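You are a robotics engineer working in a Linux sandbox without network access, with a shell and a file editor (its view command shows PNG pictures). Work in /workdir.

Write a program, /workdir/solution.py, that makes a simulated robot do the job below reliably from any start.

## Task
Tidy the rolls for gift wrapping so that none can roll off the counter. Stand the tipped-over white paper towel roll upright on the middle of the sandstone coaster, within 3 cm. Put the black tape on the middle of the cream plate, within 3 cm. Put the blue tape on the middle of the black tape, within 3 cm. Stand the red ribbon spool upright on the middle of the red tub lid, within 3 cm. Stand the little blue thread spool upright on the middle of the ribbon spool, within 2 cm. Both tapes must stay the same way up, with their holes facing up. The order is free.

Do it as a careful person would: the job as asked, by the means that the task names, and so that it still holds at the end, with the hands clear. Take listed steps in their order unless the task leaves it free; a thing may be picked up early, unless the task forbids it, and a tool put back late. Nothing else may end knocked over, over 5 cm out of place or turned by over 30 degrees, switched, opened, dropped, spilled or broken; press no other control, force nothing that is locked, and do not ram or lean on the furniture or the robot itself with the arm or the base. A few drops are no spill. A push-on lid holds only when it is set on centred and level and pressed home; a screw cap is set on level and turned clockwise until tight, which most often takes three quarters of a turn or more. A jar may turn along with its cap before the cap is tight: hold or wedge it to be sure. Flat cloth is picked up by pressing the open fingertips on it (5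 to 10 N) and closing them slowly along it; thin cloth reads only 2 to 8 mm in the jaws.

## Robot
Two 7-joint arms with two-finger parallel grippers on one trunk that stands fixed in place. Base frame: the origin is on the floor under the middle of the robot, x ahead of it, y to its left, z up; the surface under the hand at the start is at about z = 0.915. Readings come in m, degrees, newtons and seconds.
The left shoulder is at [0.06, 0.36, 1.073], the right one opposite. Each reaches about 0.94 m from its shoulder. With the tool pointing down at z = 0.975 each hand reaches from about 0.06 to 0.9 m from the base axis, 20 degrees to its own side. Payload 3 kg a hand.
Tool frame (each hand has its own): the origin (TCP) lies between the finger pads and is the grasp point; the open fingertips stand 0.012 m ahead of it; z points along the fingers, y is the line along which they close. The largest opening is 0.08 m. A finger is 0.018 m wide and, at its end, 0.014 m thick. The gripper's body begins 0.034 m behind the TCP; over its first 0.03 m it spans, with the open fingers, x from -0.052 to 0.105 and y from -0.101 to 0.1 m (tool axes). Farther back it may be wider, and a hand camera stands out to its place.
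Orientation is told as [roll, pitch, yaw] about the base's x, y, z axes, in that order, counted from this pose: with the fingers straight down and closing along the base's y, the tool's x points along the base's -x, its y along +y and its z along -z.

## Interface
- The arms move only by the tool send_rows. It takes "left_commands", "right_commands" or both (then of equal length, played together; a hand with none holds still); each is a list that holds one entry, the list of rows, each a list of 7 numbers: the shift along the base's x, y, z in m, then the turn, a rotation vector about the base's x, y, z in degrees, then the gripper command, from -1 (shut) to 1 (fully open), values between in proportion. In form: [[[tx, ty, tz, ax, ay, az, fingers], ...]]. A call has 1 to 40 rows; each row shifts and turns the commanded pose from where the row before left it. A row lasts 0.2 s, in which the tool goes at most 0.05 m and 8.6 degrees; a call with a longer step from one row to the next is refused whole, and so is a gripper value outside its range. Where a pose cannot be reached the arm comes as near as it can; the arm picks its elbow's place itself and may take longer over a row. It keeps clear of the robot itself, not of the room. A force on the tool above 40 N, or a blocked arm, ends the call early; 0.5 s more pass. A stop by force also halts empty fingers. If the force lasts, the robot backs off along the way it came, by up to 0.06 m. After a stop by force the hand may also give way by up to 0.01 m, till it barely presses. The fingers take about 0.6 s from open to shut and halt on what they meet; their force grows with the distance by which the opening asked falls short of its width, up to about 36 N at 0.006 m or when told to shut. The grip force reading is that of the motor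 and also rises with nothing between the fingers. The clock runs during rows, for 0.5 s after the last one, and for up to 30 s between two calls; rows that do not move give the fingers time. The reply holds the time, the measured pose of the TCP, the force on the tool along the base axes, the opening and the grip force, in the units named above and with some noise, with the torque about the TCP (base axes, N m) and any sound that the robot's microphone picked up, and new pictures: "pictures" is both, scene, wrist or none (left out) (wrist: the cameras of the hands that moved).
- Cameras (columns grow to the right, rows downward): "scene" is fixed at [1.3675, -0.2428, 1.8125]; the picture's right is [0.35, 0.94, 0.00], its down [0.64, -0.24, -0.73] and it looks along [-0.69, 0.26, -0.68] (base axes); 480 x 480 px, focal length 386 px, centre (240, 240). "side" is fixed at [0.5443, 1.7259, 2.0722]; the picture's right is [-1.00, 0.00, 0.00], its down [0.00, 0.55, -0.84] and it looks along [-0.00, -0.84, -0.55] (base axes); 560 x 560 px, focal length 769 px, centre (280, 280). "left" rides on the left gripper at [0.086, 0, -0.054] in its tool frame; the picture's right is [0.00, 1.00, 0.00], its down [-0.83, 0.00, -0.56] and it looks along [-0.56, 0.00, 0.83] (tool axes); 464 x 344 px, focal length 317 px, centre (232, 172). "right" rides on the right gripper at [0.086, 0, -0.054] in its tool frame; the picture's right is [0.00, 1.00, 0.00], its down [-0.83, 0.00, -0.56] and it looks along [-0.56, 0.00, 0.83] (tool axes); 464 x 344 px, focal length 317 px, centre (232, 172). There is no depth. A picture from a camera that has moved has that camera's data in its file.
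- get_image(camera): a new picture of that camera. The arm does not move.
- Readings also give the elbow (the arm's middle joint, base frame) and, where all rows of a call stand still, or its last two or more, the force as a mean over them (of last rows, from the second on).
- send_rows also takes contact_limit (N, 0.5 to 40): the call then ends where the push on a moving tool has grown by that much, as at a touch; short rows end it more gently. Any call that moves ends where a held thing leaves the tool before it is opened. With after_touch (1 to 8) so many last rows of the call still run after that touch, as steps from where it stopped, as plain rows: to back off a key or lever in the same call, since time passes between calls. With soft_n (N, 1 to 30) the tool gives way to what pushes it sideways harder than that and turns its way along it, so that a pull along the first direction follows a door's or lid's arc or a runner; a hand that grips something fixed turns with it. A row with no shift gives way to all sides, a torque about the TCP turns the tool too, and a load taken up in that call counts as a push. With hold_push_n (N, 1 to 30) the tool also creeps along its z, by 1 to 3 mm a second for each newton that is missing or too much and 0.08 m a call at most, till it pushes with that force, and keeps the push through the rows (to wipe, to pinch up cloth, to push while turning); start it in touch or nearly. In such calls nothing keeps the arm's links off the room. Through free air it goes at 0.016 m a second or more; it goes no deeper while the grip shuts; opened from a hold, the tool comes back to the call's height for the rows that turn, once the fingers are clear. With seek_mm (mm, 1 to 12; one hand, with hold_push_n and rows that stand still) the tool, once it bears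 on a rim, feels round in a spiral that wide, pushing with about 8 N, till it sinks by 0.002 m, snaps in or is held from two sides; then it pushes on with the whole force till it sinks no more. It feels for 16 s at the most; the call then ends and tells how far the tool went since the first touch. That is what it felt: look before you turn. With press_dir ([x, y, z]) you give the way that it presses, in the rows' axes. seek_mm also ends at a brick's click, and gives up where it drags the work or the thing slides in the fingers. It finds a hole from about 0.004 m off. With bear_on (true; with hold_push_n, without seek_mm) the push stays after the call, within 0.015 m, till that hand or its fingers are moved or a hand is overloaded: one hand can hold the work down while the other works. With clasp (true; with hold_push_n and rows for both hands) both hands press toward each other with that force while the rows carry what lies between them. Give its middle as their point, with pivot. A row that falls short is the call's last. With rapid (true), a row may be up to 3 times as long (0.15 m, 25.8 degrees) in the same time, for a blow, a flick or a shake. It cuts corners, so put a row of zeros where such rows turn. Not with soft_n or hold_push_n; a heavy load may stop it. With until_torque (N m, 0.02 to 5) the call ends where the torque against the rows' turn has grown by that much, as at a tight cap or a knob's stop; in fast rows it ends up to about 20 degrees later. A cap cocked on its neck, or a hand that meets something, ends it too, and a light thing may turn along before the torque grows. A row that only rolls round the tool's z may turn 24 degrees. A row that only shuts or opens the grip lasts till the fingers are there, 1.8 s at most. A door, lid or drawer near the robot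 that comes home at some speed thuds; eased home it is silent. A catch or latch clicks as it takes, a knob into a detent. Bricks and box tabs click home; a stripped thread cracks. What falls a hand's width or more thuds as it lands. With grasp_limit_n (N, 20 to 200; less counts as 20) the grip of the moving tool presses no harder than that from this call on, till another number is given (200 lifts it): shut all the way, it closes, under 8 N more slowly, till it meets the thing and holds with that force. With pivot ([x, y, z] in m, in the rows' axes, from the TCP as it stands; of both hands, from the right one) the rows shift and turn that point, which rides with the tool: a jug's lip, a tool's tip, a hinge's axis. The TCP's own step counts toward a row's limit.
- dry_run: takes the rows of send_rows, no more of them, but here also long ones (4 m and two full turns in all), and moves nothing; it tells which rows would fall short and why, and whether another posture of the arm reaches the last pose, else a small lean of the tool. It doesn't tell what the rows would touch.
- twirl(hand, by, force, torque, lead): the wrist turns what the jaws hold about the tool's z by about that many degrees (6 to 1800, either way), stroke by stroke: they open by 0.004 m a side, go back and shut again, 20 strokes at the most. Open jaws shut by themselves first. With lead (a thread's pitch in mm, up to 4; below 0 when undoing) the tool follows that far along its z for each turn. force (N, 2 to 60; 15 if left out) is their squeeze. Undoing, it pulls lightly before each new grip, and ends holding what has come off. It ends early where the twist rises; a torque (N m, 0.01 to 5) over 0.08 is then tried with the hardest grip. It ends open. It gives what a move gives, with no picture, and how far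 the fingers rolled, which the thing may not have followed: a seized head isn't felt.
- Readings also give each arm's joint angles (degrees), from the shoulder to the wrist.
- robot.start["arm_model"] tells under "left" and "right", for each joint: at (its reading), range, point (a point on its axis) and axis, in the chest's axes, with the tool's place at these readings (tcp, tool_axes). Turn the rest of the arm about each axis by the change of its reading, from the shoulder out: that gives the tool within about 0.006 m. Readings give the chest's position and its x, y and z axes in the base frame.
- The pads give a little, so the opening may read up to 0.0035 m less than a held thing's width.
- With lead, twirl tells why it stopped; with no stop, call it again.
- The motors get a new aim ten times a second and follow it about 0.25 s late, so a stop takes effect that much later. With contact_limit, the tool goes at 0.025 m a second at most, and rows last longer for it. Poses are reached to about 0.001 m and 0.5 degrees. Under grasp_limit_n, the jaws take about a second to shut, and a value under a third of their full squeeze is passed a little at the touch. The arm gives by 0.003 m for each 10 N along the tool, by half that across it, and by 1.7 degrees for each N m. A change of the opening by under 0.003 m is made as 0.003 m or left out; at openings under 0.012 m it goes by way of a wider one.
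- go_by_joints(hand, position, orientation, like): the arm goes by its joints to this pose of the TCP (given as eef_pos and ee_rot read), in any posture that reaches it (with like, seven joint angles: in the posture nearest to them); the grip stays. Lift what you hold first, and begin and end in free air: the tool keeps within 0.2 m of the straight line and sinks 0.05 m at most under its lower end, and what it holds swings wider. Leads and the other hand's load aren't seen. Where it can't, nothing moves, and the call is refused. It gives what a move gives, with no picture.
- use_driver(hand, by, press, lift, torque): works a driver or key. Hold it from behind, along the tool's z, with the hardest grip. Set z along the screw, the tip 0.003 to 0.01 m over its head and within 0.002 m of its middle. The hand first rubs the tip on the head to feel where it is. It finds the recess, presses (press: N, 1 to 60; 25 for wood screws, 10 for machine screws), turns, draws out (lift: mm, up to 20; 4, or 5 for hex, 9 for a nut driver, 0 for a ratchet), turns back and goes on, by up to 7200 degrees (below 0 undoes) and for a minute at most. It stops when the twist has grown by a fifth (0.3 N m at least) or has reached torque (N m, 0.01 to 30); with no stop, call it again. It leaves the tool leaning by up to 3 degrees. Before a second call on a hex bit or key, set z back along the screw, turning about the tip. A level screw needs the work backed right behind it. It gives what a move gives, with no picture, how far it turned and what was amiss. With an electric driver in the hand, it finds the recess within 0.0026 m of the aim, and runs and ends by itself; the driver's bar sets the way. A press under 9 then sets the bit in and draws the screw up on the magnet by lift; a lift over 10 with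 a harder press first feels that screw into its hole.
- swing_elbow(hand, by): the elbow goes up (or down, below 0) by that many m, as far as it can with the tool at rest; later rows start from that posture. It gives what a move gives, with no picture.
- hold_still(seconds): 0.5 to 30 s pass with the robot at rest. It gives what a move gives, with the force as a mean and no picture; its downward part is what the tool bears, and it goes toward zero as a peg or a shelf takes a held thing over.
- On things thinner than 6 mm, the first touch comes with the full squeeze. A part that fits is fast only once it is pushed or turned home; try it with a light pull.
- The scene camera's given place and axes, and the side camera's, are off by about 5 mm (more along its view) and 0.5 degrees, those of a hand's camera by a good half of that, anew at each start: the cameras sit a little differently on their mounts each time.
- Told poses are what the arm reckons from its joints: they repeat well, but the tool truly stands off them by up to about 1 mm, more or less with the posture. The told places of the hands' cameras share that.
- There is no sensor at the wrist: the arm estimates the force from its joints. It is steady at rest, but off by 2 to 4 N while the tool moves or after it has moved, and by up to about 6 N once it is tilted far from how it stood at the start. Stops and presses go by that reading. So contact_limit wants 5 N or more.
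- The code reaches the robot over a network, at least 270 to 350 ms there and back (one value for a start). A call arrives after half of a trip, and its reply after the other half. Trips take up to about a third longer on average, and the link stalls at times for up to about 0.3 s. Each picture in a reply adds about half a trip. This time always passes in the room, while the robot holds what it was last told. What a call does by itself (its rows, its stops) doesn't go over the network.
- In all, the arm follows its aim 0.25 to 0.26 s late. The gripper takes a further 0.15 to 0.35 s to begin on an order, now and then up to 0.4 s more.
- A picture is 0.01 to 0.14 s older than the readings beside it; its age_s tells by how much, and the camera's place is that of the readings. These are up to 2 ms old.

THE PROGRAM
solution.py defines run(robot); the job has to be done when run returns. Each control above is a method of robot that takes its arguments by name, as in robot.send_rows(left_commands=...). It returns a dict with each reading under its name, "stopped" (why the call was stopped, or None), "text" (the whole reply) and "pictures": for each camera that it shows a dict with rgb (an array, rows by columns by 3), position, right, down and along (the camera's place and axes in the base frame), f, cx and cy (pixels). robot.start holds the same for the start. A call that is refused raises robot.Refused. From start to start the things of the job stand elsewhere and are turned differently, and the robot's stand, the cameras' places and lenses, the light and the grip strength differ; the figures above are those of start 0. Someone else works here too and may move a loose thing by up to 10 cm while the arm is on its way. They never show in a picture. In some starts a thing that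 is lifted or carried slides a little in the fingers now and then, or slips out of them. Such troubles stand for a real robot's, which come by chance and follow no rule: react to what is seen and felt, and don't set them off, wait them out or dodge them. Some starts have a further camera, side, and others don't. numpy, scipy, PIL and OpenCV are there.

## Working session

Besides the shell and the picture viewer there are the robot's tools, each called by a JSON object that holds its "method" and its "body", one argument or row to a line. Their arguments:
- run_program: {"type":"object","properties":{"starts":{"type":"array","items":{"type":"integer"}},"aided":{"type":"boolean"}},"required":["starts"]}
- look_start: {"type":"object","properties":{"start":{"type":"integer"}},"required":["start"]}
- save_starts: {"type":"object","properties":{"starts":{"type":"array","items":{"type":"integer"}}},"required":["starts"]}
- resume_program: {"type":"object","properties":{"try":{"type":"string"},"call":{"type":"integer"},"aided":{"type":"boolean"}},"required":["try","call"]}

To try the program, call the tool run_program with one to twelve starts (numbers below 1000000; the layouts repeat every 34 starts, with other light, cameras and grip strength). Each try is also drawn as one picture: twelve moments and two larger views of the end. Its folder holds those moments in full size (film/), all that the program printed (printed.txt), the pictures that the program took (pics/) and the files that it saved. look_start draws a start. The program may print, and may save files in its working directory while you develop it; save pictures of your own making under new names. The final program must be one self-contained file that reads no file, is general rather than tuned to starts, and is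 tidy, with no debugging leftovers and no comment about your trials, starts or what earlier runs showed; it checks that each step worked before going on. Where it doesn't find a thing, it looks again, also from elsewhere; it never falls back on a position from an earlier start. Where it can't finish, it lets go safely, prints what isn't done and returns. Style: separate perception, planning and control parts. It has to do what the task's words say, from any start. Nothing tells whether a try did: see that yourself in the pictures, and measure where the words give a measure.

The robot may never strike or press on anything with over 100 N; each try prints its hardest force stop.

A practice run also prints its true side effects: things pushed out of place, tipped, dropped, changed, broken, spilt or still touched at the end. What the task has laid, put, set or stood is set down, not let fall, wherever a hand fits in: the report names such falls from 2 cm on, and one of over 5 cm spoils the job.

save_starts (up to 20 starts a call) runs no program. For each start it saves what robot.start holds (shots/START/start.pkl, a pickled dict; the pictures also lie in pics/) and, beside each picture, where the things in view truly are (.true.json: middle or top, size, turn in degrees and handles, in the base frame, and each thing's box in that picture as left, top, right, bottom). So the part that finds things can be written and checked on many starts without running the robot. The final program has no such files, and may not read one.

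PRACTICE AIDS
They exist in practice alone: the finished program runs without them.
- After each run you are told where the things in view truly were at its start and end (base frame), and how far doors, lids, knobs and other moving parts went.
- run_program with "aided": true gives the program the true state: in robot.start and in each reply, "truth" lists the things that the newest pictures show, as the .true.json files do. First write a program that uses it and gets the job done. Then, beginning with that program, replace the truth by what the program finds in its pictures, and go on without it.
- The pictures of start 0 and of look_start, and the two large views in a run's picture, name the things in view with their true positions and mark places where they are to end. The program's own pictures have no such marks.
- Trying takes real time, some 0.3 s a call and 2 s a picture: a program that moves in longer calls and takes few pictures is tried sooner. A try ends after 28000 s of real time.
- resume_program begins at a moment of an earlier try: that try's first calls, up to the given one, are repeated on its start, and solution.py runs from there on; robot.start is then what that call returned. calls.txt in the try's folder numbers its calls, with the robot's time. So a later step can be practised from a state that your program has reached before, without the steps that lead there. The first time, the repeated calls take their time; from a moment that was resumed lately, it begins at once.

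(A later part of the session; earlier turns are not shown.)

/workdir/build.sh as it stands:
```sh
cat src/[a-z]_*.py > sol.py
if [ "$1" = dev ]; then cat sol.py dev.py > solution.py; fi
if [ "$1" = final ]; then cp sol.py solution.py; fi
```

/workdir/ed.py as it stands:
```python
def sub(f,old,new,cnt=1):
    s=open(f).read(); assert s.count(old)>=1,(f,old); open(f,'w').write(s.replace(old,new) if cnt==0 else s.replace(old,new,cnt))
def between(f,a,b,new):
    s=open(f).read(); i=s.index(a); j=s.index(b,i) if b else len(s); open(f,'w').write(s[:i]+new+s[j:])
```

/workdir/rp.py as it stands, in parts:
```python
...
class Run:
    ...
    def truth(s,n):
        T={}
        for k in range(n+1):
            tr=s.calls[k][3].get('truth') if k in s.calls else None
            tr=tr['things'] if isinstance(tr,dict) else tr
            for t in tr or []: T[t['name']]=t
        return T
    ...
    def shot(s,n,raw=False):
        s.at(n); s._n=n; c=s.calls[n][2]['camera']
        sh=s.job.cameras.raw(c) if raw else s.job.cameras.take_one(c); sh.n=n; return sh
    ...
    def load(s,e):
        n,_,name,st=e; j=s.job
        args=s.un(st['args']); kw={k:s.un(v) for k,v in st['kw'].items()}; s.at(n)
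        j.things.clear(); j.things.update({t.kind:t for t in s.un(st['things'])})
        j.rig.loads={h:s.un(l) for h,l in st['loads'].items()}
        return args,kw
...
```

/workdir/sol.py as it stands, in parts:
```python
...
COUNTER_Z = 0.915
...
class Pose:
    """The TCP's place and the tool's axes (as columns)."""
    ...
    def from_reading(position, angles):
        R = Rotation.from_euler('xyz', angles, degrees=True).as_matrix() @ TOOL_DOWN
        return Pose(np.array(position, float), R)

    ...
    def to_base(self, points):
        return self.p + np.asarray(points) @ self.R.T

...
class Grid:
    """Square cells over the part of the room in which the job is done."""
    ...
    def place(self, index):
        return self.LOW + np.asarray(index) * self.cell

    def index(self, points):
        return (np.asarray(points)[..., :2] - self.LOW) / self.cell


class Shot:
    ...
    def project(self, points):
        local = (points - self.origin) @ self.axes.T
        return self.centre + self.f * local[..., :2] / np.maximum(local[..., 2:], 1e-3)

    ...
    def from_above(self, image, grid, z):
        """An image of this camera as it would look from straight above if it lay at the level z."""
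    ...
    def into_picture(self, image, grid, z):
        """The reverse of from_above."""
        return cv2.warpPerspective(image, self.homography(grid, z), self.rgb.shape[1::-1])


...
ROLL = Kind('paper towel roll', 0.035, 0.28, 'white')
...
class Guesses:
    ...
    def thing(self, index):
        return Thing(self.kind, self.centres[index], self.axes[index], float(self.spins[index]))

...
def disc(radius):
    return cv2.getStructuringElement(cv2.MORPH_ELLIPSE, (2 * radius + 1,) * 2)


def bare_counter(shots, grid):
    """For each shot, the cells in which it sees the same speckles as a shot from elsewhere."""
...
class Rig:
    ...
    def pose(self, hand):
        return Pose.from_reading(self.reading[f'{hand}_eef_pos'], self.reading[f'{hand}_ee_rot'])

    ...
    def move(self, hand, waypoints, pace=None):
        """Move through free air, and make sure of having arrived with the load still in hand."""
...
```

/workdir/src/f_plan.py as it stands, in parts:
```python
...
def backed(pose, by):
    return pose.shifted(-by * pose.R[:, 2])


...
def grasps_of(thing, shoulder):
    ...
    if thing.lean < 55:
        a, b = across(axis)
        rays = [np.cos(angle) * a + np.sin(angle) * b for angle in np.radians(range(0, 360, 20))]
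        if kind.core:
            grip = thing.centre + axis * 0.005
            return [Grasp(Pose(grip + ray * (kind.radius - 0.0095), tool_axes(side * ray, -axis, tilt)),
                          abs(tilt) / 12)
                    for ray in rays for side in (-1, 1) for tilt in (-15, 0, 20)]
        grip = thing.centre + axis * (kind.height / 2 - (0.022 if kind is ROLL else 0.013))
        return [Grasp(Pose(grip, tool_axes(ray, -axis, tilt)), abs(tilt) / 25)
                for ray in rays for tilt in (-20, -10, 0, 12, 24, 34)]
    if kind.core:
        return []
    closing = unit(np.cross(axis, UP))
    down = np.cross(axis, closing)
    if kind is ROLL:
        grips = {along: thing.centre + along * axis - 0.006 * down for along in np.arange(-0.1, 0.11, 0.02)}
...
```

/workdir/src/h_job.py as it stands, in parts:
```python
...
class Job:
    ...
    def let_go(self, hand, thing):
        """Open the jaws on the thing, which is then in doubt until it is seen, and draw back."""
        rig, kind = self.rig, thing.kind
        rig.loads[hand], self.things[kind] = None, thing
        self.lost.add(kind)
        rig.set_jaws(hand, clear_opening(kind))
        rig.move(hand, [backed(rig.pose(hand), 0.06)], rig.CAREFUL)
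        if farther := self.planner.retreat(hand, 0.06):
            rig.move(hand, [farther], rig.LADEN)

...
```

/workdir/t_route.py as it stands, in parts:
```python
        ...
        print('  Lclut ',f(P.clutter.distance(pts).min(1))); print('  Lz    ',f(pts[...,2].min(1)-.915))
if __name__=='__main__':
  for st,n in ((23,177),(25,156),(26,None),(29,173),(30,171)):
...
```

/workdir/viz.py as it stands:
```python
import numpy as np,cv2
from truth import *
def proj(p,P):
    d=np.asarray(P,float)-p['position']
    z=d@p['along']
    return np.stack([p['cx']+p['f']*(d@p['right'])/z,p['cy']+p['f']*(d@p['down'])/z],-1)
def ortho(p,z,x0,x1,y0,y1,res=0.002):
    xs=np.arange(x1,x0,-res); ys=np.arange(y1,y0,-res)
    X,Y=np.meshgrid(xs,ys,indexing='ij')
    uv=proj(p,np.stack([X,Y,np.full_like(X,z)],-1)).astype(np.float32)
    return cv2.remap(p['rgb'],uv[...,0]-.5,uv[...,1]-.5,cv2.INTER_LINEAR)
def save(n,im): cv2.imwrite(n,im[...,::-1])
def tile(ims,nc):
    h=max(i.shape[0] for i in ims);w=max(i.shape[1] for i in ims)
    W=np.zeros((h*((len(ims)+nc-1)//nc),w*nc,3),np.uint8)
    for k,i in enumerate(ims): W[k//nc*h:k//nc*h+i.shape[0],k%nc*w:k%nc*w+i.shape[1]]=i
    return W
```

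{"method": "run_program", "body": {
  "starts": [14,21,37,23],
  "aided": true
}}

```text
start 14: the program ran to its end; ended at 904 s after 673 calls; force stops 0; side effects: none; picture: runs/011_start14/film.png
truly, at the start (base frame, m): paper towel roll middle [0.769, -0.378, 0.951], turned 76.0 degrees; sandstone coaster middle [0.501, -0.181, 0.918], turned -78.0 degrees; duct tape middle [0.325, -0.151, 0.939], turned 109.0 degrees; side plate middle [0.337, 0.111, 0.924], turned -74.0 degrees; masking tape middle [0.493, 0.324, 0.927], turned 180.0 degrees; ribbon spool middle [0.517, 0.459, 0.935], turned -122.0 degrees; food tub lid middle [0.769, 0.54, 1.013], turned 125.0 degrees; thread spool middle [0.32, 0.618, 0.931], turned -9.0 degrees; gift box lid middle [0.592, 0.059, 1.174], turned -72.0 degrees; pink gift box middle [0.592, 0.059, 1.118], turned -72.0 degrees; gift box lid middle [0.588, 0.055, 1.038], turned -81.0 degrees; pink gift box middle [0.588, 0.055, 0.981], turned -81.0 degrees; cake candles pack middle [0.756, 0.01, 1.008], turned -84.0 degrees; treat bags pack middle [0.805, -0.02, 1.02], turned -76.0 degrees; streamers pack middle [0.807, 0.14, 1.036], turned -90.0 degrees; balloons pack middle [0.77, 0.27, 1.024], turned -100.0 degrees
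truly, at the end (base frame, m): paper towel roll middle [0.769, -0.378, 0.951], turned 76.0 degrees; sandstone coaster middle [0.501, -0.181, 0.918], turned -78.0 degrees; duct tape middle [0.325, -0.151, 0.939], turned 109.0 degrees; side plate middle [0.337, 0.111, 0.924], turned -74.0 degrees; masking tape middle [0.493, 0.324, 0.927], turned 180.0 degrees; ribbon spool middle [0.539, 0.507, 0.935], turned -109.0 degrees; food tub lid middle [0.769, 0.54, 1.013], turned 125.0 degrees; thread spool middle [0.32, 0.618, 0.931], turned -9.0 degrees; gift box lid middle [0.592, 0.059, 1.174], turned -72.0 degrees; pink gift box middle [0.592, 0.059, 1.118], turned -72.0 degrees; food tub middle [0.769, 0.54, 0.961], turned 125.0 degrees; gift box lid middle [0.588, 0.055, 1.038], turned -81.0 degrees; pink gift box middle [0.588, 0.055, 0.981], turned -81.0 degrees; balloons pack middle [0.77, 0.27, 1.024], turned -100.0 degrees; cake candles pack middle [0.756, 0.01, 1.008], turned -84.0 degrees; treat bags pack middle [0.805, -0.02, 1.02], turned -76.0 degrees
-20 8 w 67.7 d 0 0
-20 8 w 67.3 d 1 0
-20 10 w 60.4 d 8 0
-20 10 w 59.2 d 7 0
-20 12 w 59.5 d 0 0
-20 12 w 59.3 d 1 0
-20 13 w 59.5 d 0 0
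-20 13 w 59.5 d 1 0
-20 14 w 59.3 d 0 0
-20 14 w 59.5 d 0 0
-20 16 w 59.3 d 1 0
-20 16 w 59.3 d 1 0
-20 18 w 59.3 d 1 0
-20 18 w 59.3 d 0 0
-20 19 w 59.3 d 1 0
-20 19 w 59.3 d 2 0
-10 8 w 67.2 d 2 0
-10 8 w 67.2 d 3 0
-10 10 w 59.3 d 1 0
-10 10 w 59.3 d 1 0
-10 12 w 59.2 d 2 0
-10 12 w 59.3 d 2 0
-10 13 w 59.2 d 3 0
-10 13 w 59.2 d 1 0
-10 14 w 59.2 d 1 0
-10 14 w 59.2 d 0 0
-10 16 w 59.2 d 0 0
-10 16 w 59.2 d 1 0
-10 18 w 59.2 d 0 0
-10 18 w 59.2 d 2 0
-10 19 w 59.3 d 0 0
-10 19 w 59.2 d 2 0
0 8 w 58.5 d 0 0
0 8 w 58.5 d 0 0
0 10 w 58.8 d 0 0
0 10 w 58.7 d 0 0
0 12 w 59.2 d 1 0
0 12 w 59.2 d 1 0
0 13 w 59.2 d 0 0
0 13 w 59.3 d 1 0
0 14 w 59.2 d 1 0
0 14 w 59.3 d 1 0
0 16 w 59.2 d 2 0
0 16 w 59.2 d 1 0
0 18 w 59.2 d 1 0
0 18 w 59.2 d 1 0
0 19 w 59.2 d 1 0
0 19 w 59.2 d 1 0
12 8 w 67.2 d 0 0
12 8 w 66.8 d 1 0
12 10 w 59.3 d 4 0
12 10 w 59.2 d 0 0
12 12 w 59.2 d 1 0
12 12 w 59.2 d 0 0
12 13 w 59.2 d 1 0
12 13 w 59.3 d 0 0
12 14 w 59.2 d 2 0
12 14 w 59.2 d 0 0
12 16 w 59.2 d 1 0
12 16 w 59.2 d 1 0
12 18 w 59.2 d 1 0
12 18 w 59.2 d 0 0
12 19 w 59.2 d 1 0
12 19 w 59.2 d 1 0
24 8 w 67.2 d 0 0
24 8 w 67.2 d 1 0
24 10 w 66.1 d 1 0
24 10 w 59.3 d 1 0
24 12 w 59.3 d 1 0
24 12 w 59.3 d 2 0
24 13 w 59.2 d 0 0
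24 13 w 59.2 d 2 0
24 14 w 59.2 d 1 0
24 14 w 59.2 d 0 0
24 16 w 59.2 d 0 0
24 16 w 59.2 d 1 0
24 18 w 59.2 d 0 0
24 18 w 59.2 d 2 0
24 19 w 59.2 d 2 0
24 19 w 59.2 d 1 0
34 8 w 67.2 d 1 0
34 8 w 67.2 d 0 0
34 10 w 66.3 d 1 0
34 10 w 66.1 d 1 0
34 12 w 59.3 d 1 0
34 12 w 59.3 d 1 0
34 13 w 59.3 d 1 0
34 13 w 59.3 d 0 0
34 14 w 59.3 d 0 0
34 14 w 59.3 d 2 0
34 16 w 59.3 d 0 0
34 16 w 59.2 d 1 0
34 18 w 59.2 d 0 0
34 18 w 59.2 d 1 0
34 19 w 59.2 d 0 0
34 19 w 59.2 d 2 0

start 21: the program ran to its end; ended at 888 s after 673 calls; force stops 0; side effects: none; picture: runs/011_start21/film.png
truly, at the start (base frame, m): paper towel roll middle [0.869, -0.428, 0.951], turned 76.0 degrees; sandstone coaster middle [0.513, -0.47, 0.918], turned -178.0 degrees; duct tape middle [0.487, -0.245, 0.939], turned -50.0 degrees; side plate middle [0.446, 0.207, 0.924], turned -3.0 degrees; masking tape middle [0.66, 0.301, 0.927], turned 14.0 degrees; ribbon spool middle [0.51, 0.503, 0.935], turned -160.0 degrees; food tub lid middle [0.788, 0.523, 1.013], turned -58.0 degrees; thread spool middle [0.558, 0.405, 0.931], turned -109.0 degrees; gift box lid middle [0.692, 0.009, 1.174], turned -72.0 degrees; pink gift box middle [0.692, 0.009, 1.118], turned -72.0 degrees; gift box lid middle [0.688, 0.005, 1.038], turned -81.0 degrees; pink gift box middle [0.688, 0.005, 0.981], turned -81.0 degrees; cake candles pack middle [0.856, -0.04, 1.008], turned -84.0 degrees; treat bags pack middle [0.905, -0.07, 1.02], turned -76.0 degrees; ribbed tumbler middle [0.65, -0.438, 0.989], turned -14.0 degrees; paper straws pack middle [0.97, -0.055, 1.041], turned -94.0 degrees
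truly, at the end (base frame, m): paper towel roll middle [0.869, -0.428, 0.951], turned 76.0 degrees; sandstone coaster middle [0.513, -0.47, 0.918], turned -178.0 degrees; duct tape middle [0.487, -0.245, 0.939], turned -50.0 degrees; side plate middle [0.446, 0.207, 0.924], turned -3.0 degrees; masking tape middle [0.66, 0.301, 0.927], turned 14.0 degrees; ribbon spool middle [0.514, 0.485, 0.935], turned -162.0 degrees; food tub lid middle [0.788, 0.523, 1.013], turned -58.0 degrees; thread spool middle [0.558, 0.405, 0.931], turned -109.0 degrees; gift box lid middle [0.692, 0.009, 1.174], turned -72.0 degrees; pink gift box middle [0.692, 0.009, 1.118], turned -72.0 degrees; gift box lid middle [0.688, 0.005, 1.038], turned -81.0 degrees; food tub middle [0.788, 0.523, 0.961], turned -58.0 degrees; pink gift box middle [0.688, 0.005, 0.981], turned -81.0 degrees; cake candles pack middle [0.856, -0.04, 1.008], turned -84.0 degrees; treat bags pack middle [0.905, -0.07, 1.02], turned -76.0 degrees; ribbed tumbler middle [0.65, -0.438, 0.989], turned -14.0 degrees
-20 8 w 67.0 d 2 0
-20 8 w 67.3 d 2 0
-20 10 w 59.5 d 3 0
-20 10 w 59.5 d 3 0
-20 12 w 59.8 d 0 0
-20 12 w 59.8 d 0 0
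-20 13 w 59.8 d 0 0
-20 13 w 59.8 d 0 0
-20 14 w 59.8 d 1 0
-20 14 w 59.8 d 1 0
-20 16 w 59.8 d 1 0
-20 16 w 59.8 d 1 0
-20 18 w 59.5 d 1 0
-20 18 w 59.5 d 1 0
-20 19 w 59.5 d 2 0
-20 19 w 59.5 d 0 0
-10 8 w 67.0 d 1 0
-10 8 w 67.0 d 1 0
-10 10 w 59.5 d 1 0
-10 10 w 59.2 d 1 0
-10 12 w 59.2 d 1 0
-10 12 w 59.2 d 1 0
-10 13 w 59.2 d 1 0
-10 13 w 59.2 d 0 0
-10 14 w 59.2 d 2 0
-10 14 w 59.2 d 0 0
-10 16 w 59.2 d 0 0
-10 16 w 59.2 d 1 0
-10 18 w 59.2 d 0 0
-10 18 w 59.2 d 2 0
-10 19 w 59.2 d 1 0
-10 19 w 59.2 d 1 0
0 8 w 58.6 d 1 0
0 8 w 58.6 d 1 0
0 10 w 58.9 d 2 0
0 10 w 58.6 d 0 0
0 12 w 59.2 d 1 0
0 12 w 59.2 d 0 0
0 13 w 59.2 d 0 0
0 13 w 59.2 d 2 0
0 14 w 59.2 d 1 0
0 14 w 59.2 d 1 0
0 16 w 59.2 d 2 0
0 16 w 59.2 d 0 0
0 18 w 59.2 d 1 0
0 18 w 59.2 d 0 0
0 19 w 59.2 d 1 0
0 19 w 59.2 d 1 0
12 8 w 67.3 d 1 0
12 8 w 67.0 d 1 0
12 10 w 59.2 d 7 0
12 10 w 59.2 d 3 0
12 12 w 59.8 d 2 0
12 12 w 59.8 d 1 0
12 13 w 59.8 d 1 0
12 13 w 59.8 d 0 0
12 14 w 59.5 d 1 0
12 14 w 59.8 d 1 0
12 16 w 59.5 d 0 0
12 16 w 59.5 d 1 0
12 18 w 59.5 d 1 0
12 18 w 59.5 d 0 0
12 19 w 59.5 d 1 0
12 19 w 59.5 d 0 0
24 8 w 67.3 d 1 0
24 8 w 67.3 d 1 0
24 10 w 65.7 d 1 0
24 10 w 59.2 d 0 0
24 12 w 59.2 d 0 0
24 12 w 59.2 d 1 0
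24 13 w 59.2 d 2 0
24 13 w 59.2 d 0 0
24 14 w 59.2 d 2 0
24 14 w 59.2 d 1 0
24 16 w 59.2 d 1 0
24 16 w 59.2 d 1 0
24 18 w 59.2 d 1 0
24 18 w 59.2 d 1 0
24 19 w 59.2 d 1 0
24 19 w 59.2 d 1 0
34 8 w 67.0 d 0 0
34 8 w 67.0 d 1 0
34 10 w 66.0 d 1 0
34 10 w 65.1 d 1 0
34 12 w 59.2 d 1 0
34 12 w 63.5 d 1 0
34 13 w 59.5 d 1 0
34 13 w 59.5 d 1 0
34 14 w 59.5 d 1 0
34 14 w 59.5 d 1 0
34 16 w 59.2 d 1 0
34 16 w 59.2 d 1 0
34 18 w 59.5 d 1 0
34 18 w 59.5 d 1 0
34 19 w 59.2 d 1 0
34 19 w 59.2 d 1 0

start 37: the program ran to its end; ended at 921 s after 673 calls; force stops 0; side effects: none; picture: runs/011_start37/film.png
truly, at the start (base frame, m): paper towel roll middle [0.919, -0.428, 0.951], turned 76.0 degrees; sandstone coaster middle [0.724, -0.242, 0.918], turned 3.0 degrees; duct tape middle [0.539, -0.339, 0.939], turned 128.0 degrees; side plate middle [0.5, 0.067, 0.924], turned 91.0 degrees; masking tape middle [0.661, 0.25, 0.927], turned 179.0 degrees; ribbon spool middle [0.589, 0.524, 0.935], turned 69.0 degrees; food tub lid middle [0.902, 0.519, 1.013], turned 112.0 degrees; thread spool middle [0.502, 0.456, 0.931], turned -28.0 degrees; gift box lid middle [0.742, 0.009, 1.174], turned -72.0 degrees; pink gift box middle [0.742, 0.009, 1.118], turned -72.0 degrees; gift box lid middle [0.738, 0.005, 1.038], turned -81.0 degrees; pink gift box middle [0.738, 0.005, 0.981], turned -81.0 degrees
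truly, at the end (base frame, m): paper towel roll middle [0.919, -0.428, 0.951], turned 76.0 degrees; sandstone coaster middle [0.724, -0.242, 0.918], turned 3.0 degrees; duct tape middle [0.539, -0.339, 0.939], turned 128.0 degrees; side plate middle [0.5, 0.067, 0.924], turned 91.0 degrees; masking tape middle [0.661, 0.25, 0.927], turned 179.0 degrees; ribbon spool middle [0.541, 0.585, 0.935], turned 79.0 degrees; food tub lid middle [0.902, 0.519, 1.013], turned 112.0 degrees; thread spool middle [0.502, 0.456, 0.931], turned -28.0 degrees; gift box lid middle [0.742, 0.009, 1.174], turned -72.0 degrees; pink gift box middle [0.742, 0.009, 1.118], turned -72.0 degrees; gift box lid middle [0.738, 0.005, 1.038], turned -81.0 degrees; food tub middle [0.902, 0.519, 0.961], turned 112.0 degrees; pink gift box middle [0.738, 0.005, 0.981], turned -81.0 degrees
-20 8 w 0.0 d 78 0
-20 8 w 67.1 d 2 0
-20 10 w 67.1 d 3 0
-20 10 w 59.7 d 8 1
-20 12 w 59.3 d 0 0
-20 12 w 59.3 d 1 0
-20 13 w 59.3 d 0 0
-20 13 w 59.3 d 1 0
-20 14 w 59.3 d 1 0
-20 14 w 59.3 d 2 0
-20 16 w 59.3 d 0 0
-20 16 w 59.3 d 1 0
-20 18 w 59.3 d 1 0
-20 18 w 59.3 d 0 0
-20 19 w 59.3 d 0 0
-20 19 w 59.3 d 1 0
-10 8 w 67.1 d 1 0
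-10 8 w 67.1 d 1 0
-10 10 w 59.3 d 9 0
-10 10 w 60.1 d 1 0
-10 12 w 60.1 d 1 0
-10 12 w 60.1 d 2 0
-10 13 w 60.1 d 1 0
-10 13 w 60.1 d 1 0
-10 14 w 60.1 d 2 0
-10 14 w 60.1 d 0 0
-10 16 w 60.1 d 0 0
-10 16 w 60.1 d 0 0
-10 18 w 60.1 d 0 0
-10 18 w 60.1 d 3 0
-10 19 w 60.1 d 1 0
-10 19 w 60.1 d 1 0
0 8 w 58.9 d 1 0
0 8 w 58.9 d 1 0
0 10 w 59.7 d 1 0
0 10 w 59.7 d 1 0
0 12 w 59.7 d 1 0
0 12 w 59.7 d 0 0
0 13 w 59.7 d 1 0
0 13 w 59.7 d 2 0
0 14 w 59.7 d 1 0
0 14 w 59.7 d 1 0
0 16 w 59.7 d 1 0
0 16 w 59.7 d 1 0
0 18 w 59.7 d 0 0
0 18 w 59.7 d 1 0
0 19 w 59.3 d 0 0
0 19 w 59.3 d 0 0
12 8 w 67.1 d 1 0
12 8 w 67.1 d 1 0
12 10 w 59.3 d 1 0
12 10 w 59.3 d 1 0
12 12 w 59.3 d 2 0
12 12 w 59.3 d 1 0
12 13 w 59.3 d 1 0
12 13 w 59.3 d 0 0
12 14 w 59.3 d 0 0
12 14 w 59.3 d 0 0
12 16 w 59.3 d 1 0
12 16 w 59.3 d 1 0
12 18 w 59.3 d 2 0
12 18 w 59.3 d 1 0
12 19 w 59.3 d 1 0
12 19 w 59.3 d 1 0
24 8 w 67.1 d 1 0
24 8 w 66.7 d 0 0
24 10 w 65.9 d 1 0
24 10 w 59.3 d 9 0
24 12 w 60.1 d 0 0
24 12 w 60.1 d 0 0
24 13 w 60.1 d 2 0
24 13 w 60.1 d 1 0
24 14 w 60.1 d 1 0
24 14 w 60.1 d 1 0
24 16 w 59.3 d 1 0
24 16 w 60.1 d 1 0
24 18 w 60.1 d 0 0
24 18 w 60.1 d 0 0
24 19 w 60.1 d 0 0
24 19 w 60.1 d 0 0
34 8 w 67.9 d 1 0
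34 8 w 67.1 d 2 0
34 10 w 65.9 d 0 0
34 10 w 65.9 d 1 0
34 12 w 60.1 d 0 0
34 12 w 60.1 d 1 0
34 13 w 59.7 d 1 0
34 13 w 60.1 d 1 0
34 14 w 60.1 d 1 0
34 14 w 60.1 d 1 0
34 16 w 60.1 d 1 0
34 16 w 60.1 d 2 0
34 18 w 59.7 d 1 0
34 18 w 60.1 d 1 0
34 19 w 60.1 d 2 0
34 19 w 59.7 d 2 0

start 23: the program ran to its end; ended at 938 s after 673 calls; force stops 0; side effects: none; picture: runs/011_start23/film.png
truly, at the start (base frame, m): paper towel roll middle [0.919, -0.428, 0.951], turned 76.0 degrees; sandstone coaster middle [0.7, -0.309, 0.918], turned 87.0 degrees; duct tape middle [0.56, -0.071, 0.939], turned -97.0 degrees; side plate middle [0.488, 0.132, 0.924], turned 176.0 degrees; masking tape middle [0.55, 0.347, 0.927], turned -156.0 degrees; ribbon spool middle [0.493, 0.534, 0.935], turned -53.0 degrees; food tub lid middle [0.872, 0.464, 1.013], turned -179.0 degrees; thread spool middle [0.668, 0.429, 0.931], turned -57.0 degrees; gift box lid middle [0.742, 0.009, 1.174], turned -72.0 degrees; pink gift box middle [0.742, 0.009, 1.118], turned -72.0 degrees; gift box lid middle [0.738, 0.005, 1.038], turned -81.0 degrees; pink gift box middle [0.738, 0.005, 0.981], turned -81.0 degrees
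truly, at the end (base frame, m): paper towel roll middle [0.919, -0.428, 0.951], turned 76.0 degrees; sandstone coaster middle [0.7, -0.309, 0.918], turned 87.0 degrees; duct tape middle [0.56, -0.071, 0.939], turned -97.0 degrees; side plate middle [0.488, 0.132, 0.924], turned 176.0 degrees; masking tape middle [0.55, 0.347, 0.927], turned -156.0 degrees; ribbon spool middle [0.503, 0.515, 0.935], turned -37.0 degrees; food tub lid middle [0.872, 0.464, 1.013], turned -179.0 degrees; thread spool middle [0.668, 0.429, 0.931], turned -57.0 degrees; gift box lid middle [0.742, 0.009, 1.174], turned -72.0 degrees; pink gift box middle [0.742, 0.009, 1.118], turned -72.0 degrees; food tub middle [0.872, 0.464, 0.961], turned -179.0 degrees; gift box lid middle [0.738, 0.005, 1.038], turned -81.0 degrees; pink gift box middle [0.738, 0.005, 0.981], turned -81.0 degrees
-20 8 w 67.3 d 0 0
-20 8 w 67.3 d 3 0
-20 10 w 66.7 d 1 0
-20 10 w 59.4 d 7 0
-20 12 w 59.4 d 1 0
-20 12 w 59.1 d 1 0
-20 13 w 59.4 d 2 0
-20 13 w 59.4 d 2 0
-20 14 w 59.1 d 1 0
-20 14 w 59.1 d 1 0
-20 16 w 59.4 d 1 0
-20 16 w 59.1 d 2 0
-20 18 w 59.1 d 1 0
-20 18 w 59.1 d 1 0
-20 19 w 59.1 d 1 0
-20 19 w 59.4 d 0 0
-10 8 w 67.3 d 0 0
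-10 8 w 67.0 d 1 0
-10 10 w 59.7 d 1 0
-10 10 w 59.4 d 7 0
-10 12 w 59.4 d 1 0
-10 12 w 59.4 d 0 0
-10 13 w 59.4 d 1 0
-10 13 w 59.4 d 0 0
-10 14 w 59.1 d 1 0
-10 14 w 59.1 d 0 0
-10 16 w 59.4 d 1 0
-10 16 w 59.4 d 1 0
-10 18 w 59.4 d 1 0
-10 18 w 59.1 d 1 0
-10 19 w 59.1 d 1 0
-10 19 w 59.1 d 1 0
0 8 w 58.7 d 0 0
0 8 w 58.7 d 7 0
0 10 w 58.7 d 3 0
0 10 w 58.7 d 1 0
0 12 w 59.4 d 0 0
0 12 w 59.4 d 2 0
0 13 w 59.4 d 1 0
0 13 w 59.4 d 1 0
0 14 w 59.4 d 1 0
0 14 w 59.1 d 0 0
0 16 w 59.1 d 1 0
0 16 w 59.1 d 2 0
0 18 w 59.1 d 2 0
0 18 w 59.1 d 3 0
0 19 w 59.1 d 1 0
0 19 w 59.4 d 1 0
12 8 w 67.0 d 1 0
12 8 w 67.3 d 0 0
12 10 w 59.4 d 6 0
12 10 w 62.4 d 9 0
12 12 w 59.4 d 1 0
12 12 w 59.4 d 0 0
12 13 w 59.4 d 2 0
12 13 w 59.4 d 1 0
12 14 w 59.4 d 2 0
12 14 w 59.4 d 1 0
12 16 w 59.4 d 2 0
12 16 w 59.1 d 0 0
12 18 w 59.4 d 0 0
12 18 w 59.1 d 1 0
12 19 w 59.1 d 1 0
12 19 w 59.4 d 0 0
24 8 w 67.0 d 1 0
24 8 w 67.0 d 1 0
24 10 w 59.4 d 5 0
24 10 w 66.0 d 1 0
24 12 w 59.4 d 4 0
24 12 w 59.4 d 1 0
24 13 w 59.4 d 1 0
24 13 w 59.4 d 1 0
24 14 w 59.1 d 0 0
24 14 w 59.4 d 1 0
24 16 w 59.1 d 1 0
24 16 w 59.1 d 1 0
24 18 w 59.4 d 1 0
24 18 w 59.1 d 2 0
24 19 w 59.4 d 2 0
24 19 w 59.4 d 2 0
34 8 w 67.0 d 1 0
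34 8 w 67.3 d 1 0
34 10 w 66.3 d 1 0
34 10 w 66.7 d 0 0
34 12 w 59.4 d 0 0
34 12 w 59.7 d 0 0
34 13 w 59.4 d 2 0
34 13 w 59.4 d 5 0
34 14 w 59.4 d 0 0
34 14 w 59.4 d 0 0
34 16 w 59.1 d 1 0
34 16 w 59.1 d 1 0
34 18 w 59.4 d 0 0
34 18 w 59.1 d 1 0
34 19 w 59.4 d 1 0
34 19 w 59.4 d 0 0
```

```bash
cd /workdir && python - <<'E'
from ed import *
sub('src/f_plan.py',"grip = thing.centre + axis * (kind.height / 2 - (0.022 if kind is ROLL else 0.013))",
 "# A spool's end would catch on the pads' upper edge if it were taken less deeply.\n        grip = thing.centre + axis * (kind.height / 2 - 0.022 if kind is ROLL else 0.0025)")
sub('src/h_job.py',"        rig.move(hand, [backed(rig.pose(hand), 0.06)], rig.CAREFUL)\n","        for by in (0.014, 0.046):\n            rig.move(hand, [backed(rig.pose(hand), by)], rig.CAREFUL)\n")
E
sh build.sh; cat runs/009_start39/printed.txt; awk '{t=$1+0; if (t>100 && t<175) print}' runs/009_start39/log.txt | cut -c1-180 | head -40
cat > t_v.py <<'E'
from rp import *
r=Run('009',39)
H=r.relief.heights
im=cv2.applyColorMap((H/0.3*255).astype(np.uint8),cv2.COLORMAP_JET)[::-1,::-1,::-1]
im=cv2.resize(np.ascontiguousarray(im),None,fx=5,fy=5,interpolation=cv2.INTER_NEAREST)
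save('v.png',im)
g=r.relief.grid
i0,j0=g.index([0.62,0.10]).round().astype(int)
print('   ',' '.join('%3d'%(100*g.place((0,j))[1]+.5) for j in range(j0+26,j0-1,-1)))
for i in range(i0+22,i0-1,-1): print('%3d'%(100*g.place((i,0))[0]+.5),' '.join('%3d'%(100*H[i,j]+.5) for j in range(j0+26,j0-1,-1)))
T=r.truth(60)
for k,t in T.items(): print(k,t['centre'],t['size'],t['yaw'])
E
python t_v.py
```

```text
121 s: the jaws did not get hold of the blue tape
154 s: the jaws did not get hold of the blue tape
184 s: the jaws did not get hold of the blue tape
215 s: the jaws did not get hold of the blue tape
246 s: the jaws did not get hold of the blue tape
276 s: the jaws did not get hold of the blue tape
307 s: the jaws did not get hold of the blue tape
339 s: the jaws did not get hold of the blue tape
354 s: the ribbon spool is not where it was
Done: the black tape upright on the middle of the plate
NOT done: the blue tape upright on the middle of the black tape
Done: the ribbon spool upright on the middle of the tub lid
Done: the thread spool upright on the middle of the ribbon spool
Done: the paper towel roll upright on the middle of the coaster
 100.8   #54 swin l 0 (401 520 1360) (0 10 0) q (-9 -20 -10 94 -7 115 -21) F (-2 -2 1) w 80.0/0 
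 105.4   #55 send r 18 (400 -521 1360) (0 10 0) q (-2 -20 -15 94 -8 115 -19) F (0 0 -2) w 54.4/0 
 106.5   #56 swin r 0 (400 -520 1360) (-0 10 0) q (-2 -20 -15 94 -9 115 -19) F (1 0 -1) w 54.4/0 
 106.5   transfer blue tape (406 61 970) -> <plan 12 left g(677 230 932)(0 0 -50) r(452 69 987)(0 0 -80)> 1.5s
 106.5 pick left blue tape 
 111.9   #57 send l 14 (676 229 1033) (-0 0 -50) q (7 16 5 103 -2 62 -37) F (-2 0 2) w 54.1/0 
 111.9   track blue tape [le58] -> <blue tape (641 200 928) l0 b0 q1.00 w0.85 err(0 -0 0) t0> 0.0s
 114.8   #59 send l 4 (676 231 978) (-0 -0 -50) q (7 19 5 107 -2 54 -37) F (-1 -0 0) w 54.1/0 
 114.8   track blue tape [le60] -> <blue tape (641 201 928) l0 b0 q1.00 w0.65 err(0 1 0) t0> 0.0s
 116.4   #61 send l 1 (676 231 969) (0 -0 -50) q (7 20 5 107 -2 52 -37) F (0 -1 1) w 54.1/0 
 118.1   #62 send l 10 (678 230 965) (1 -0 -50) q (7 20 5 107 -3 52 -36) F (-1 -3 1) w 54.1/0 stopped in row 4 (left hand): the force on the tool changed by as much
 119.2   #63 send l 1 (677 231 966) (0 -0 -50) q (7 20 5 107 -2 52 -37) F (-0 -2 0) w 54.1/0 
 121.0   #64 send l 5 (677 230 1032) (0 0 -50) q (7 16 5 103 -2 61 -37) F (-0 -2 0) w 54.1/0 
 121.0 SETBACK in pick the jaws did not get hold of the blue tape
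 121.0 attempt blue tape
 121.0 find_again blue tape
 121.0   viewpoint left blue tape -> <(571 269 1289)(-0 13 -45)> 0.2s
 124.5   #65 send l 8 (572 269 1289) (-0 13 -44) q (8 3 5 81 -7 107 -33) F (-1 -1 2) w 54.1/0 
 124.5   viewpoint left blue tape -> <(697 93 1281)(-20 22 -175)> 0.3s
 130.2   #67 send l 18 (698 93 1282) (-20 22 -175) q (18 26 20 57 -38 95 -139) F (-2 -1 0) w 54.1/0 
 130.2   find blue tape [le66 le68] -> <blue tape (641 200 928) l0 b0 q0.99 w1.68 err(0 0 0) t0> 0.0s
 130.2   look_closely blue tape [le66 le68] -> None 0.1s
 137.0   #69 send l 26 (400 520 1360) (-0 10 0) q (-12 -20 -8 95 -6 114 -21) F (-1 -2 -0) w 54.1/0 
 138.1   #70 swin l 0 (400 519 1360) (-0 10 -0) q (-12 -20 -8 95 -6 114 -21) F (-1 -1 -1) w 54.1/0 
 138.1   transfer blue tape (406 61 970) -> <plan 12 left g(677 230 932)(0 0 -50) r(452 69 987)(0 0 -80)> 1.6s
 138.1 pick left blue tape 
 144.3   #71 send l 14 (677 231 1032) (-0 0 -50) q (5 16 7 103 -2 61 -36) F (-2 -0 2) w 54.1/0 
 144.3   track blue tape [le72] -> <blue tape (641 200 928) l0 b0 q1.00 w0.85 err(0 0 0) t0> 0.0s
 146.4   #73 send l 4 (677 231 978) (0 0 -50) q (6 20 7 106 -3 54 -36) F (-0 -3 1) w 54.1/0 
 146.4   track blue tape [le74] -> <blue tape (641 200 928) l0 b0 q1.00 w0.65 err(0 -0 0) t0> 0.0s
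 148.7   #75 send l 1 (677 229 969) (0 0 -50) q (6 20 7 107 -3 53 -36) F (-2 -2 2) w 54.1/0 
 150.7   #76 send l 10 (677 229 958) (0 -0 -50) q (6 21 7 108 -4 51 -36) F (-1 -3 1) w 54.1/0 stopped in row 6 (left hand): the force on the tool changed by as much
 151.8   #77 send l 1 (677 229 958) (0 -0 -50) q (6 21 7 108 -3 51 -36) F (-1 -3 0) w 54.1/0 
 153.6   #78 send l 5 (677 230 1033) (-0 -0 -50) q (5 16 8 103 -2 61 -37) F (-1 -2 0) w 54.1/0 
 153.6 SETBACK in pick the jaws did not get hold of the blue tape
 153.6 attempt blue tape
 153.6 find_again blue tape
 153.6   viewpoint left blue tape -> <(571 269 1289)(-0 12 -45)> 0.2s
 156.4   #79 send l 8 (572 270 1288) (0 13 -44) q (6 3 7 81 -7 107 -32) F (-2 -1 -1) w 54.1/0 
 156.4   viewpoint left blue tape -> <(697 93 1281)(-20 22 -175)> 0.3s
     36  35  34  33  32  31  30  29  28  27  26  25  24  23  22  21  20  19  18  17  16  15  14  13  12  11  10
 84   0   0   0   0   0   0   0   0   0   0   0   4  29  29  29  29  29  29  29  29  29  29  27  25  26  26  27
 83   0   0   0   0   0   0   0   0   0   0   0   1  29  29  29  29  29  29  29  29  29  29  24  24  25  26  26
 82   0   0   0   0   0   0   0   0   0   0   0   0  24  29  29  29  29  29  29  29  29  27  23  24  24  25  26
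 81   0   0   0   0   0   0   0   0   0   0   0   0  24  29  29  29  29  29  29  29  29  24  23  23  24  24  25
 80   0   0   0   0   0   0   0   0   0   0   0   0   0  19  24  24  29  29  24  24  21  21  22  22  23  23  24
 79   0   0   0   0   0   0   0   0   0   0   0   0   0   0   0  17  24  24  19  19  20  20  21  21  22  22  23
 78   0   0   0   0   0   0   0   0   0   0   0   0   0   0   0   0   0  12  17  19  19  19  19  20  20  21  21
 77   0   0   0   0   0   0   0   0   0   0   0   0   0   0   0   0   0   0   0   0   0   0   0   0   0   0   0
 76   0   0   0   0   0   0   0   0   0   0   0   0   0   0   0   0   0   0   0   0   0   0   0   0   0   0   0
 75   0   0   0   0   0   0   0   0   0   0   0   0   0   0   0   0   0   0   0   0   0   0   0   0   0   0   0
 74   0   0   0   0   0   0   0   0   0   0   0   0   0   0   0   0   0   0   0   0   0   0   0   0   0   0   0
 73   0   0   0   0   0   0   0   0   0   0   0   0   0   0   0   0   0   0   0   0   0   0   0   0   0   0   0
 72   0   0   0   0   0   0   0   0   0   0   0   0   0   0   0   0   0   0   0   0   0   0   0   0   0   0   0
 71   0   0   0   0   0   0   0   0   0   0   0   0   0   0   0   0   0   0   0   0   0   0   0   0   0   0   0
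 70   0   0   0   0   0   0   0   0   0   0   0   0   0   0   0   0   0   0   0   0   0   0   0   0   0   0   0
 69   0   0   0   0   0   0   0   0   0   0   0   0   0   0   0   0   0   0   0   0   0   0   0   0   0   0   0
 68   0   0   0   0   0   0   0   0   0   0   0   0   0   0   0   0   0   0   0   0   0   0   0   0   0   0   0
 67   0   0   0   0   0   0   0   0   0   0   0   0   0   0   0   0   0   0   0   0   0   0   0   0   0   0   0
 66   0   0   0   0   0   0   0   0   0   0   0   0   0   0   0   0   0   0   0   0   0   0   0   0   0   0   0
 65   0   0   0   0   0   0   0   0   0   0   0   0   0   0   0   0   0   0   0   0   0   0   0   0   0   0   0
 64   0   0   0   0   0   0   0   0   0   0   0   0   0   0   0   0   0   0   0   0   0   0   0   0   0   0   0
 63   0   0   0   0   0   0   0   0   0   0   0   0   0   0   0   0   0   0   0   0   0   0   0   0   0   0   0
 62   0   0   0   0   0   0   0   0   0   0   0   0   0   0   0   0   0   0   0   0   0   0   0   0   0   0   0
paper towel roll [0.819, -0.478, 0.951] [0.072, 0.068, 0.28] 76.0
sandstone coaster [0.515, -0.194, 0.918] [0.1, 0.1, 0.007] -167.0
duct tape [0.406, 0.06, 0.946] [0.115, 0.115, 0.048] -92.0
side plate [0.404, 0.061, 0.924] [0.19, 0.19, 0.018] 136.0
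masking tape [0.641, 0.2, 0.927] [0.112, 0.112, 0.025] 84.0
ribbon spool [0.473, 0.379, 0.935] [0.068, 0.068, 0.04] 175.0
food tub lid [0.719, 0.434, 1.013] [0.162, 0.162, 0.01] -145.0
thread spool [0.327, 0.398, 0.931] [0.029, 0.029, 0.032] -22.0
gift box lid [0.638, -0.045, 1.038] [0.128, 0.128, 0.028] -81.0
pink gift box [0.642, -0.041, 1.118] [0.121, 0.121, 0.133] -72.0
food tub [0.719, 0.434, 0.961] [0.152, 0.152, 0.092] -145.0
balloons pack [0.82, 0.17, 1.024] [0.115, 0.051, 0.212] -100.0
party napkins pack [0.9, 0.145, 1.049] [0.115, 0.051, 0.262] -82.0
cake candles pack [0.806, -0.09, 1.008] [0.105, 0.029, 0.18] -84.0
ribbed tumbler [0.6, -0.488, 0.989] [0.104, 0.099, 0.148] -14.0
tall glass [0.49, -0.855, 0.994] [0.078, 0.074, 0.158] -90.0Traceback (most recent call last):
  File "/workdir/t_v.py", line 12, in <module>
    for k,t in T.items(): print(k,t['centre'],t['size'],t['yaw'])
                                              ~^^^^^^^^
KeyError: 'size'
```

```bash
cd /workdir && cat > t_v.py <<'E'
from rp import *
r=Run('009',39)
ns=[n for n,e in r.calls.items() if e[1]=='get_image' and n<70]
print([(n,r.calls[n][2]['camera']) for n in ns])
g=Grid(0.001)
ims=[]
P=Pose.from_reading([.678,.230,.965],[0,0,-50])
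for n in (66,68,58,15,18,12):
    if n not in ns: continue
    sh=r.shot(n); im=sh.rgb.copy()
    for c in P.to_base([[x,y,-0.034] for x in (-.03,.03) for y in np.linspace(-.1,.1,11)]): cv2.circle(im,tuple(sh.project(c).astype(int).tolist()),2,(0,255,0),-1)
    ims.append(im)
save('v.png',tile(ims,3))
E
python t_v.py
```

```text
[(3, 'left'), (4, 'right'), (6, 'left'), (7, 'right'), (9, 'left'), (10, 'right'), (12, 'left'), (13, 'right'), (15, 'left'), (16, 'right'), (18, 'left'), (19, 'right'), (21, 'left'), (22, 'right'), (26, 'scene'), (27, 'side'), (29, 'right'), (31, 'right'), (38, 'left'), (39, 'right'), (40, 'scene'), (41, 'side'), (43, 'left'), (44, 'right'), (45, 'scene'), (46, 'side'), (51, 'left'), (52, 'right'), (58, 'left'), (60, 'left'), (66, 'left'), (68, 'left')]
```

View /workdir/v.png

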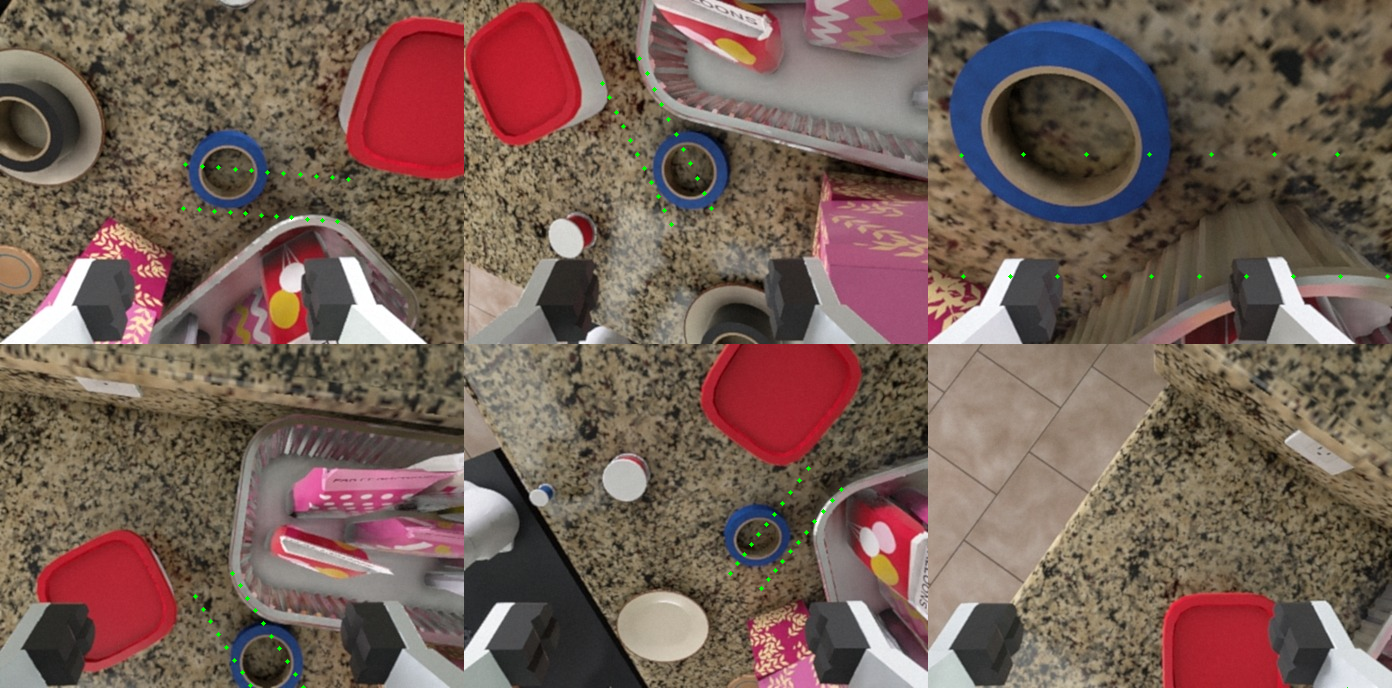

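```bash
cd /workdir && cat > t_rel.py <<'E'
from rp import *
def survey(r):
    n_end=[e for e in r.L if e[1]=='setup'][0][0]
    shots=[r.shot(n) for n,e in r.calls.items() if e[1]=='get_image' and n<=n_end]
    st=[e for e in r.states if e[2]=='transfer'][0]; r.load(st)
    return shots,list(r.job.things.values())
def carve(shots):
    fine,grid=Grid(0.003),Grid(0.01)
    rises = np.arange(0, 0.3, 0.01, dtype=np.float32)
    empty = np.zeros((len(rises),) + grid.shape, bool)
    for shot, mask in zip(shots, bare_counter(shots, fine)):
        ends = shot.into_picture(cv2.erode(mask, disc(2)) * np.uint8(255), fine, COUNTER_Z)
        empty |= np.array([shot.from_above(ends, grid, COUNTER_Z + rise) > 200 for rise in rises])
    return empty
def col(H,k=4):
    im=cv2.applyColorMap((np.clip(H/0.3,0,1)*255).astype(np.uint8),cv2.COLORMAP_JET)[::-1,::-1,::-1]
    return cv2.resize(np.ascontiguousarray(im),None,fx=k,fy=k,interpolation=cv2.INTER_NEAREST)
if __name__=='__main__':
    r=Run('009',39); shots,things=survey(r); E=carve(shots); g=Grid(0.01)
    rises=np.arange(30)*.01
    top=((~E)*(rises[:,None,None]+.01)).max(0); first=np.where(E.any(0),rises[E.argmax(0)],.3)
    ims=[col(top),col(first),col(r.relief.heights),col((~E[8])*.3)]
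    save('v.png',tile(ims,2))
    for y in (0.10,0.22,0.25):
        j=int(round(g.index([0,y])[1])); print('y',y,'x from 0.66')
        for k in range(14,-1,-1): print('%2d'%k,''.join('.' if E[k,i,j] else '#' for i in range(52,75)))
E
python t_rel.py
```

```text
y 0.1 x from 0.66
14 ..#####################
13 ..#####################
12 ..#####################
11 ...####################
10 ...####################
 9 ....###################
 8 ....###################
 7 .....##################
 6 .....##################
 5 ......#################
 4 .......################
 3 .......################
 2 ........###############
 1 ........###############
 0 .........##############
y 0.22 x from 0.66
14 ...........############
13 ..........#############
12 .........##############
11 ........###############
10 .......################
 9 .....##################
 8 .....##################
 7 ##....#################
 6 ##....#################
 5 ###....################
 4 ###.....###############
 3 ####....###############
 2 #####....##############
 1 #####....##########.###
 0 .###......##########.##
y 0.25 x from 0.66
14 ............###########
13 ............###########
12 ............###########
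11 .............##########
10 ........#....##########
 9 .......###....#########
 8 .......####....########
 7 ........####...########
 6 .........####...#######
 5 .........#####...######
 4 .........#####...######
 3 ..........#####...#####
 2 ...........#####...####
 1 ...........######..####
 0 ............######..###
```

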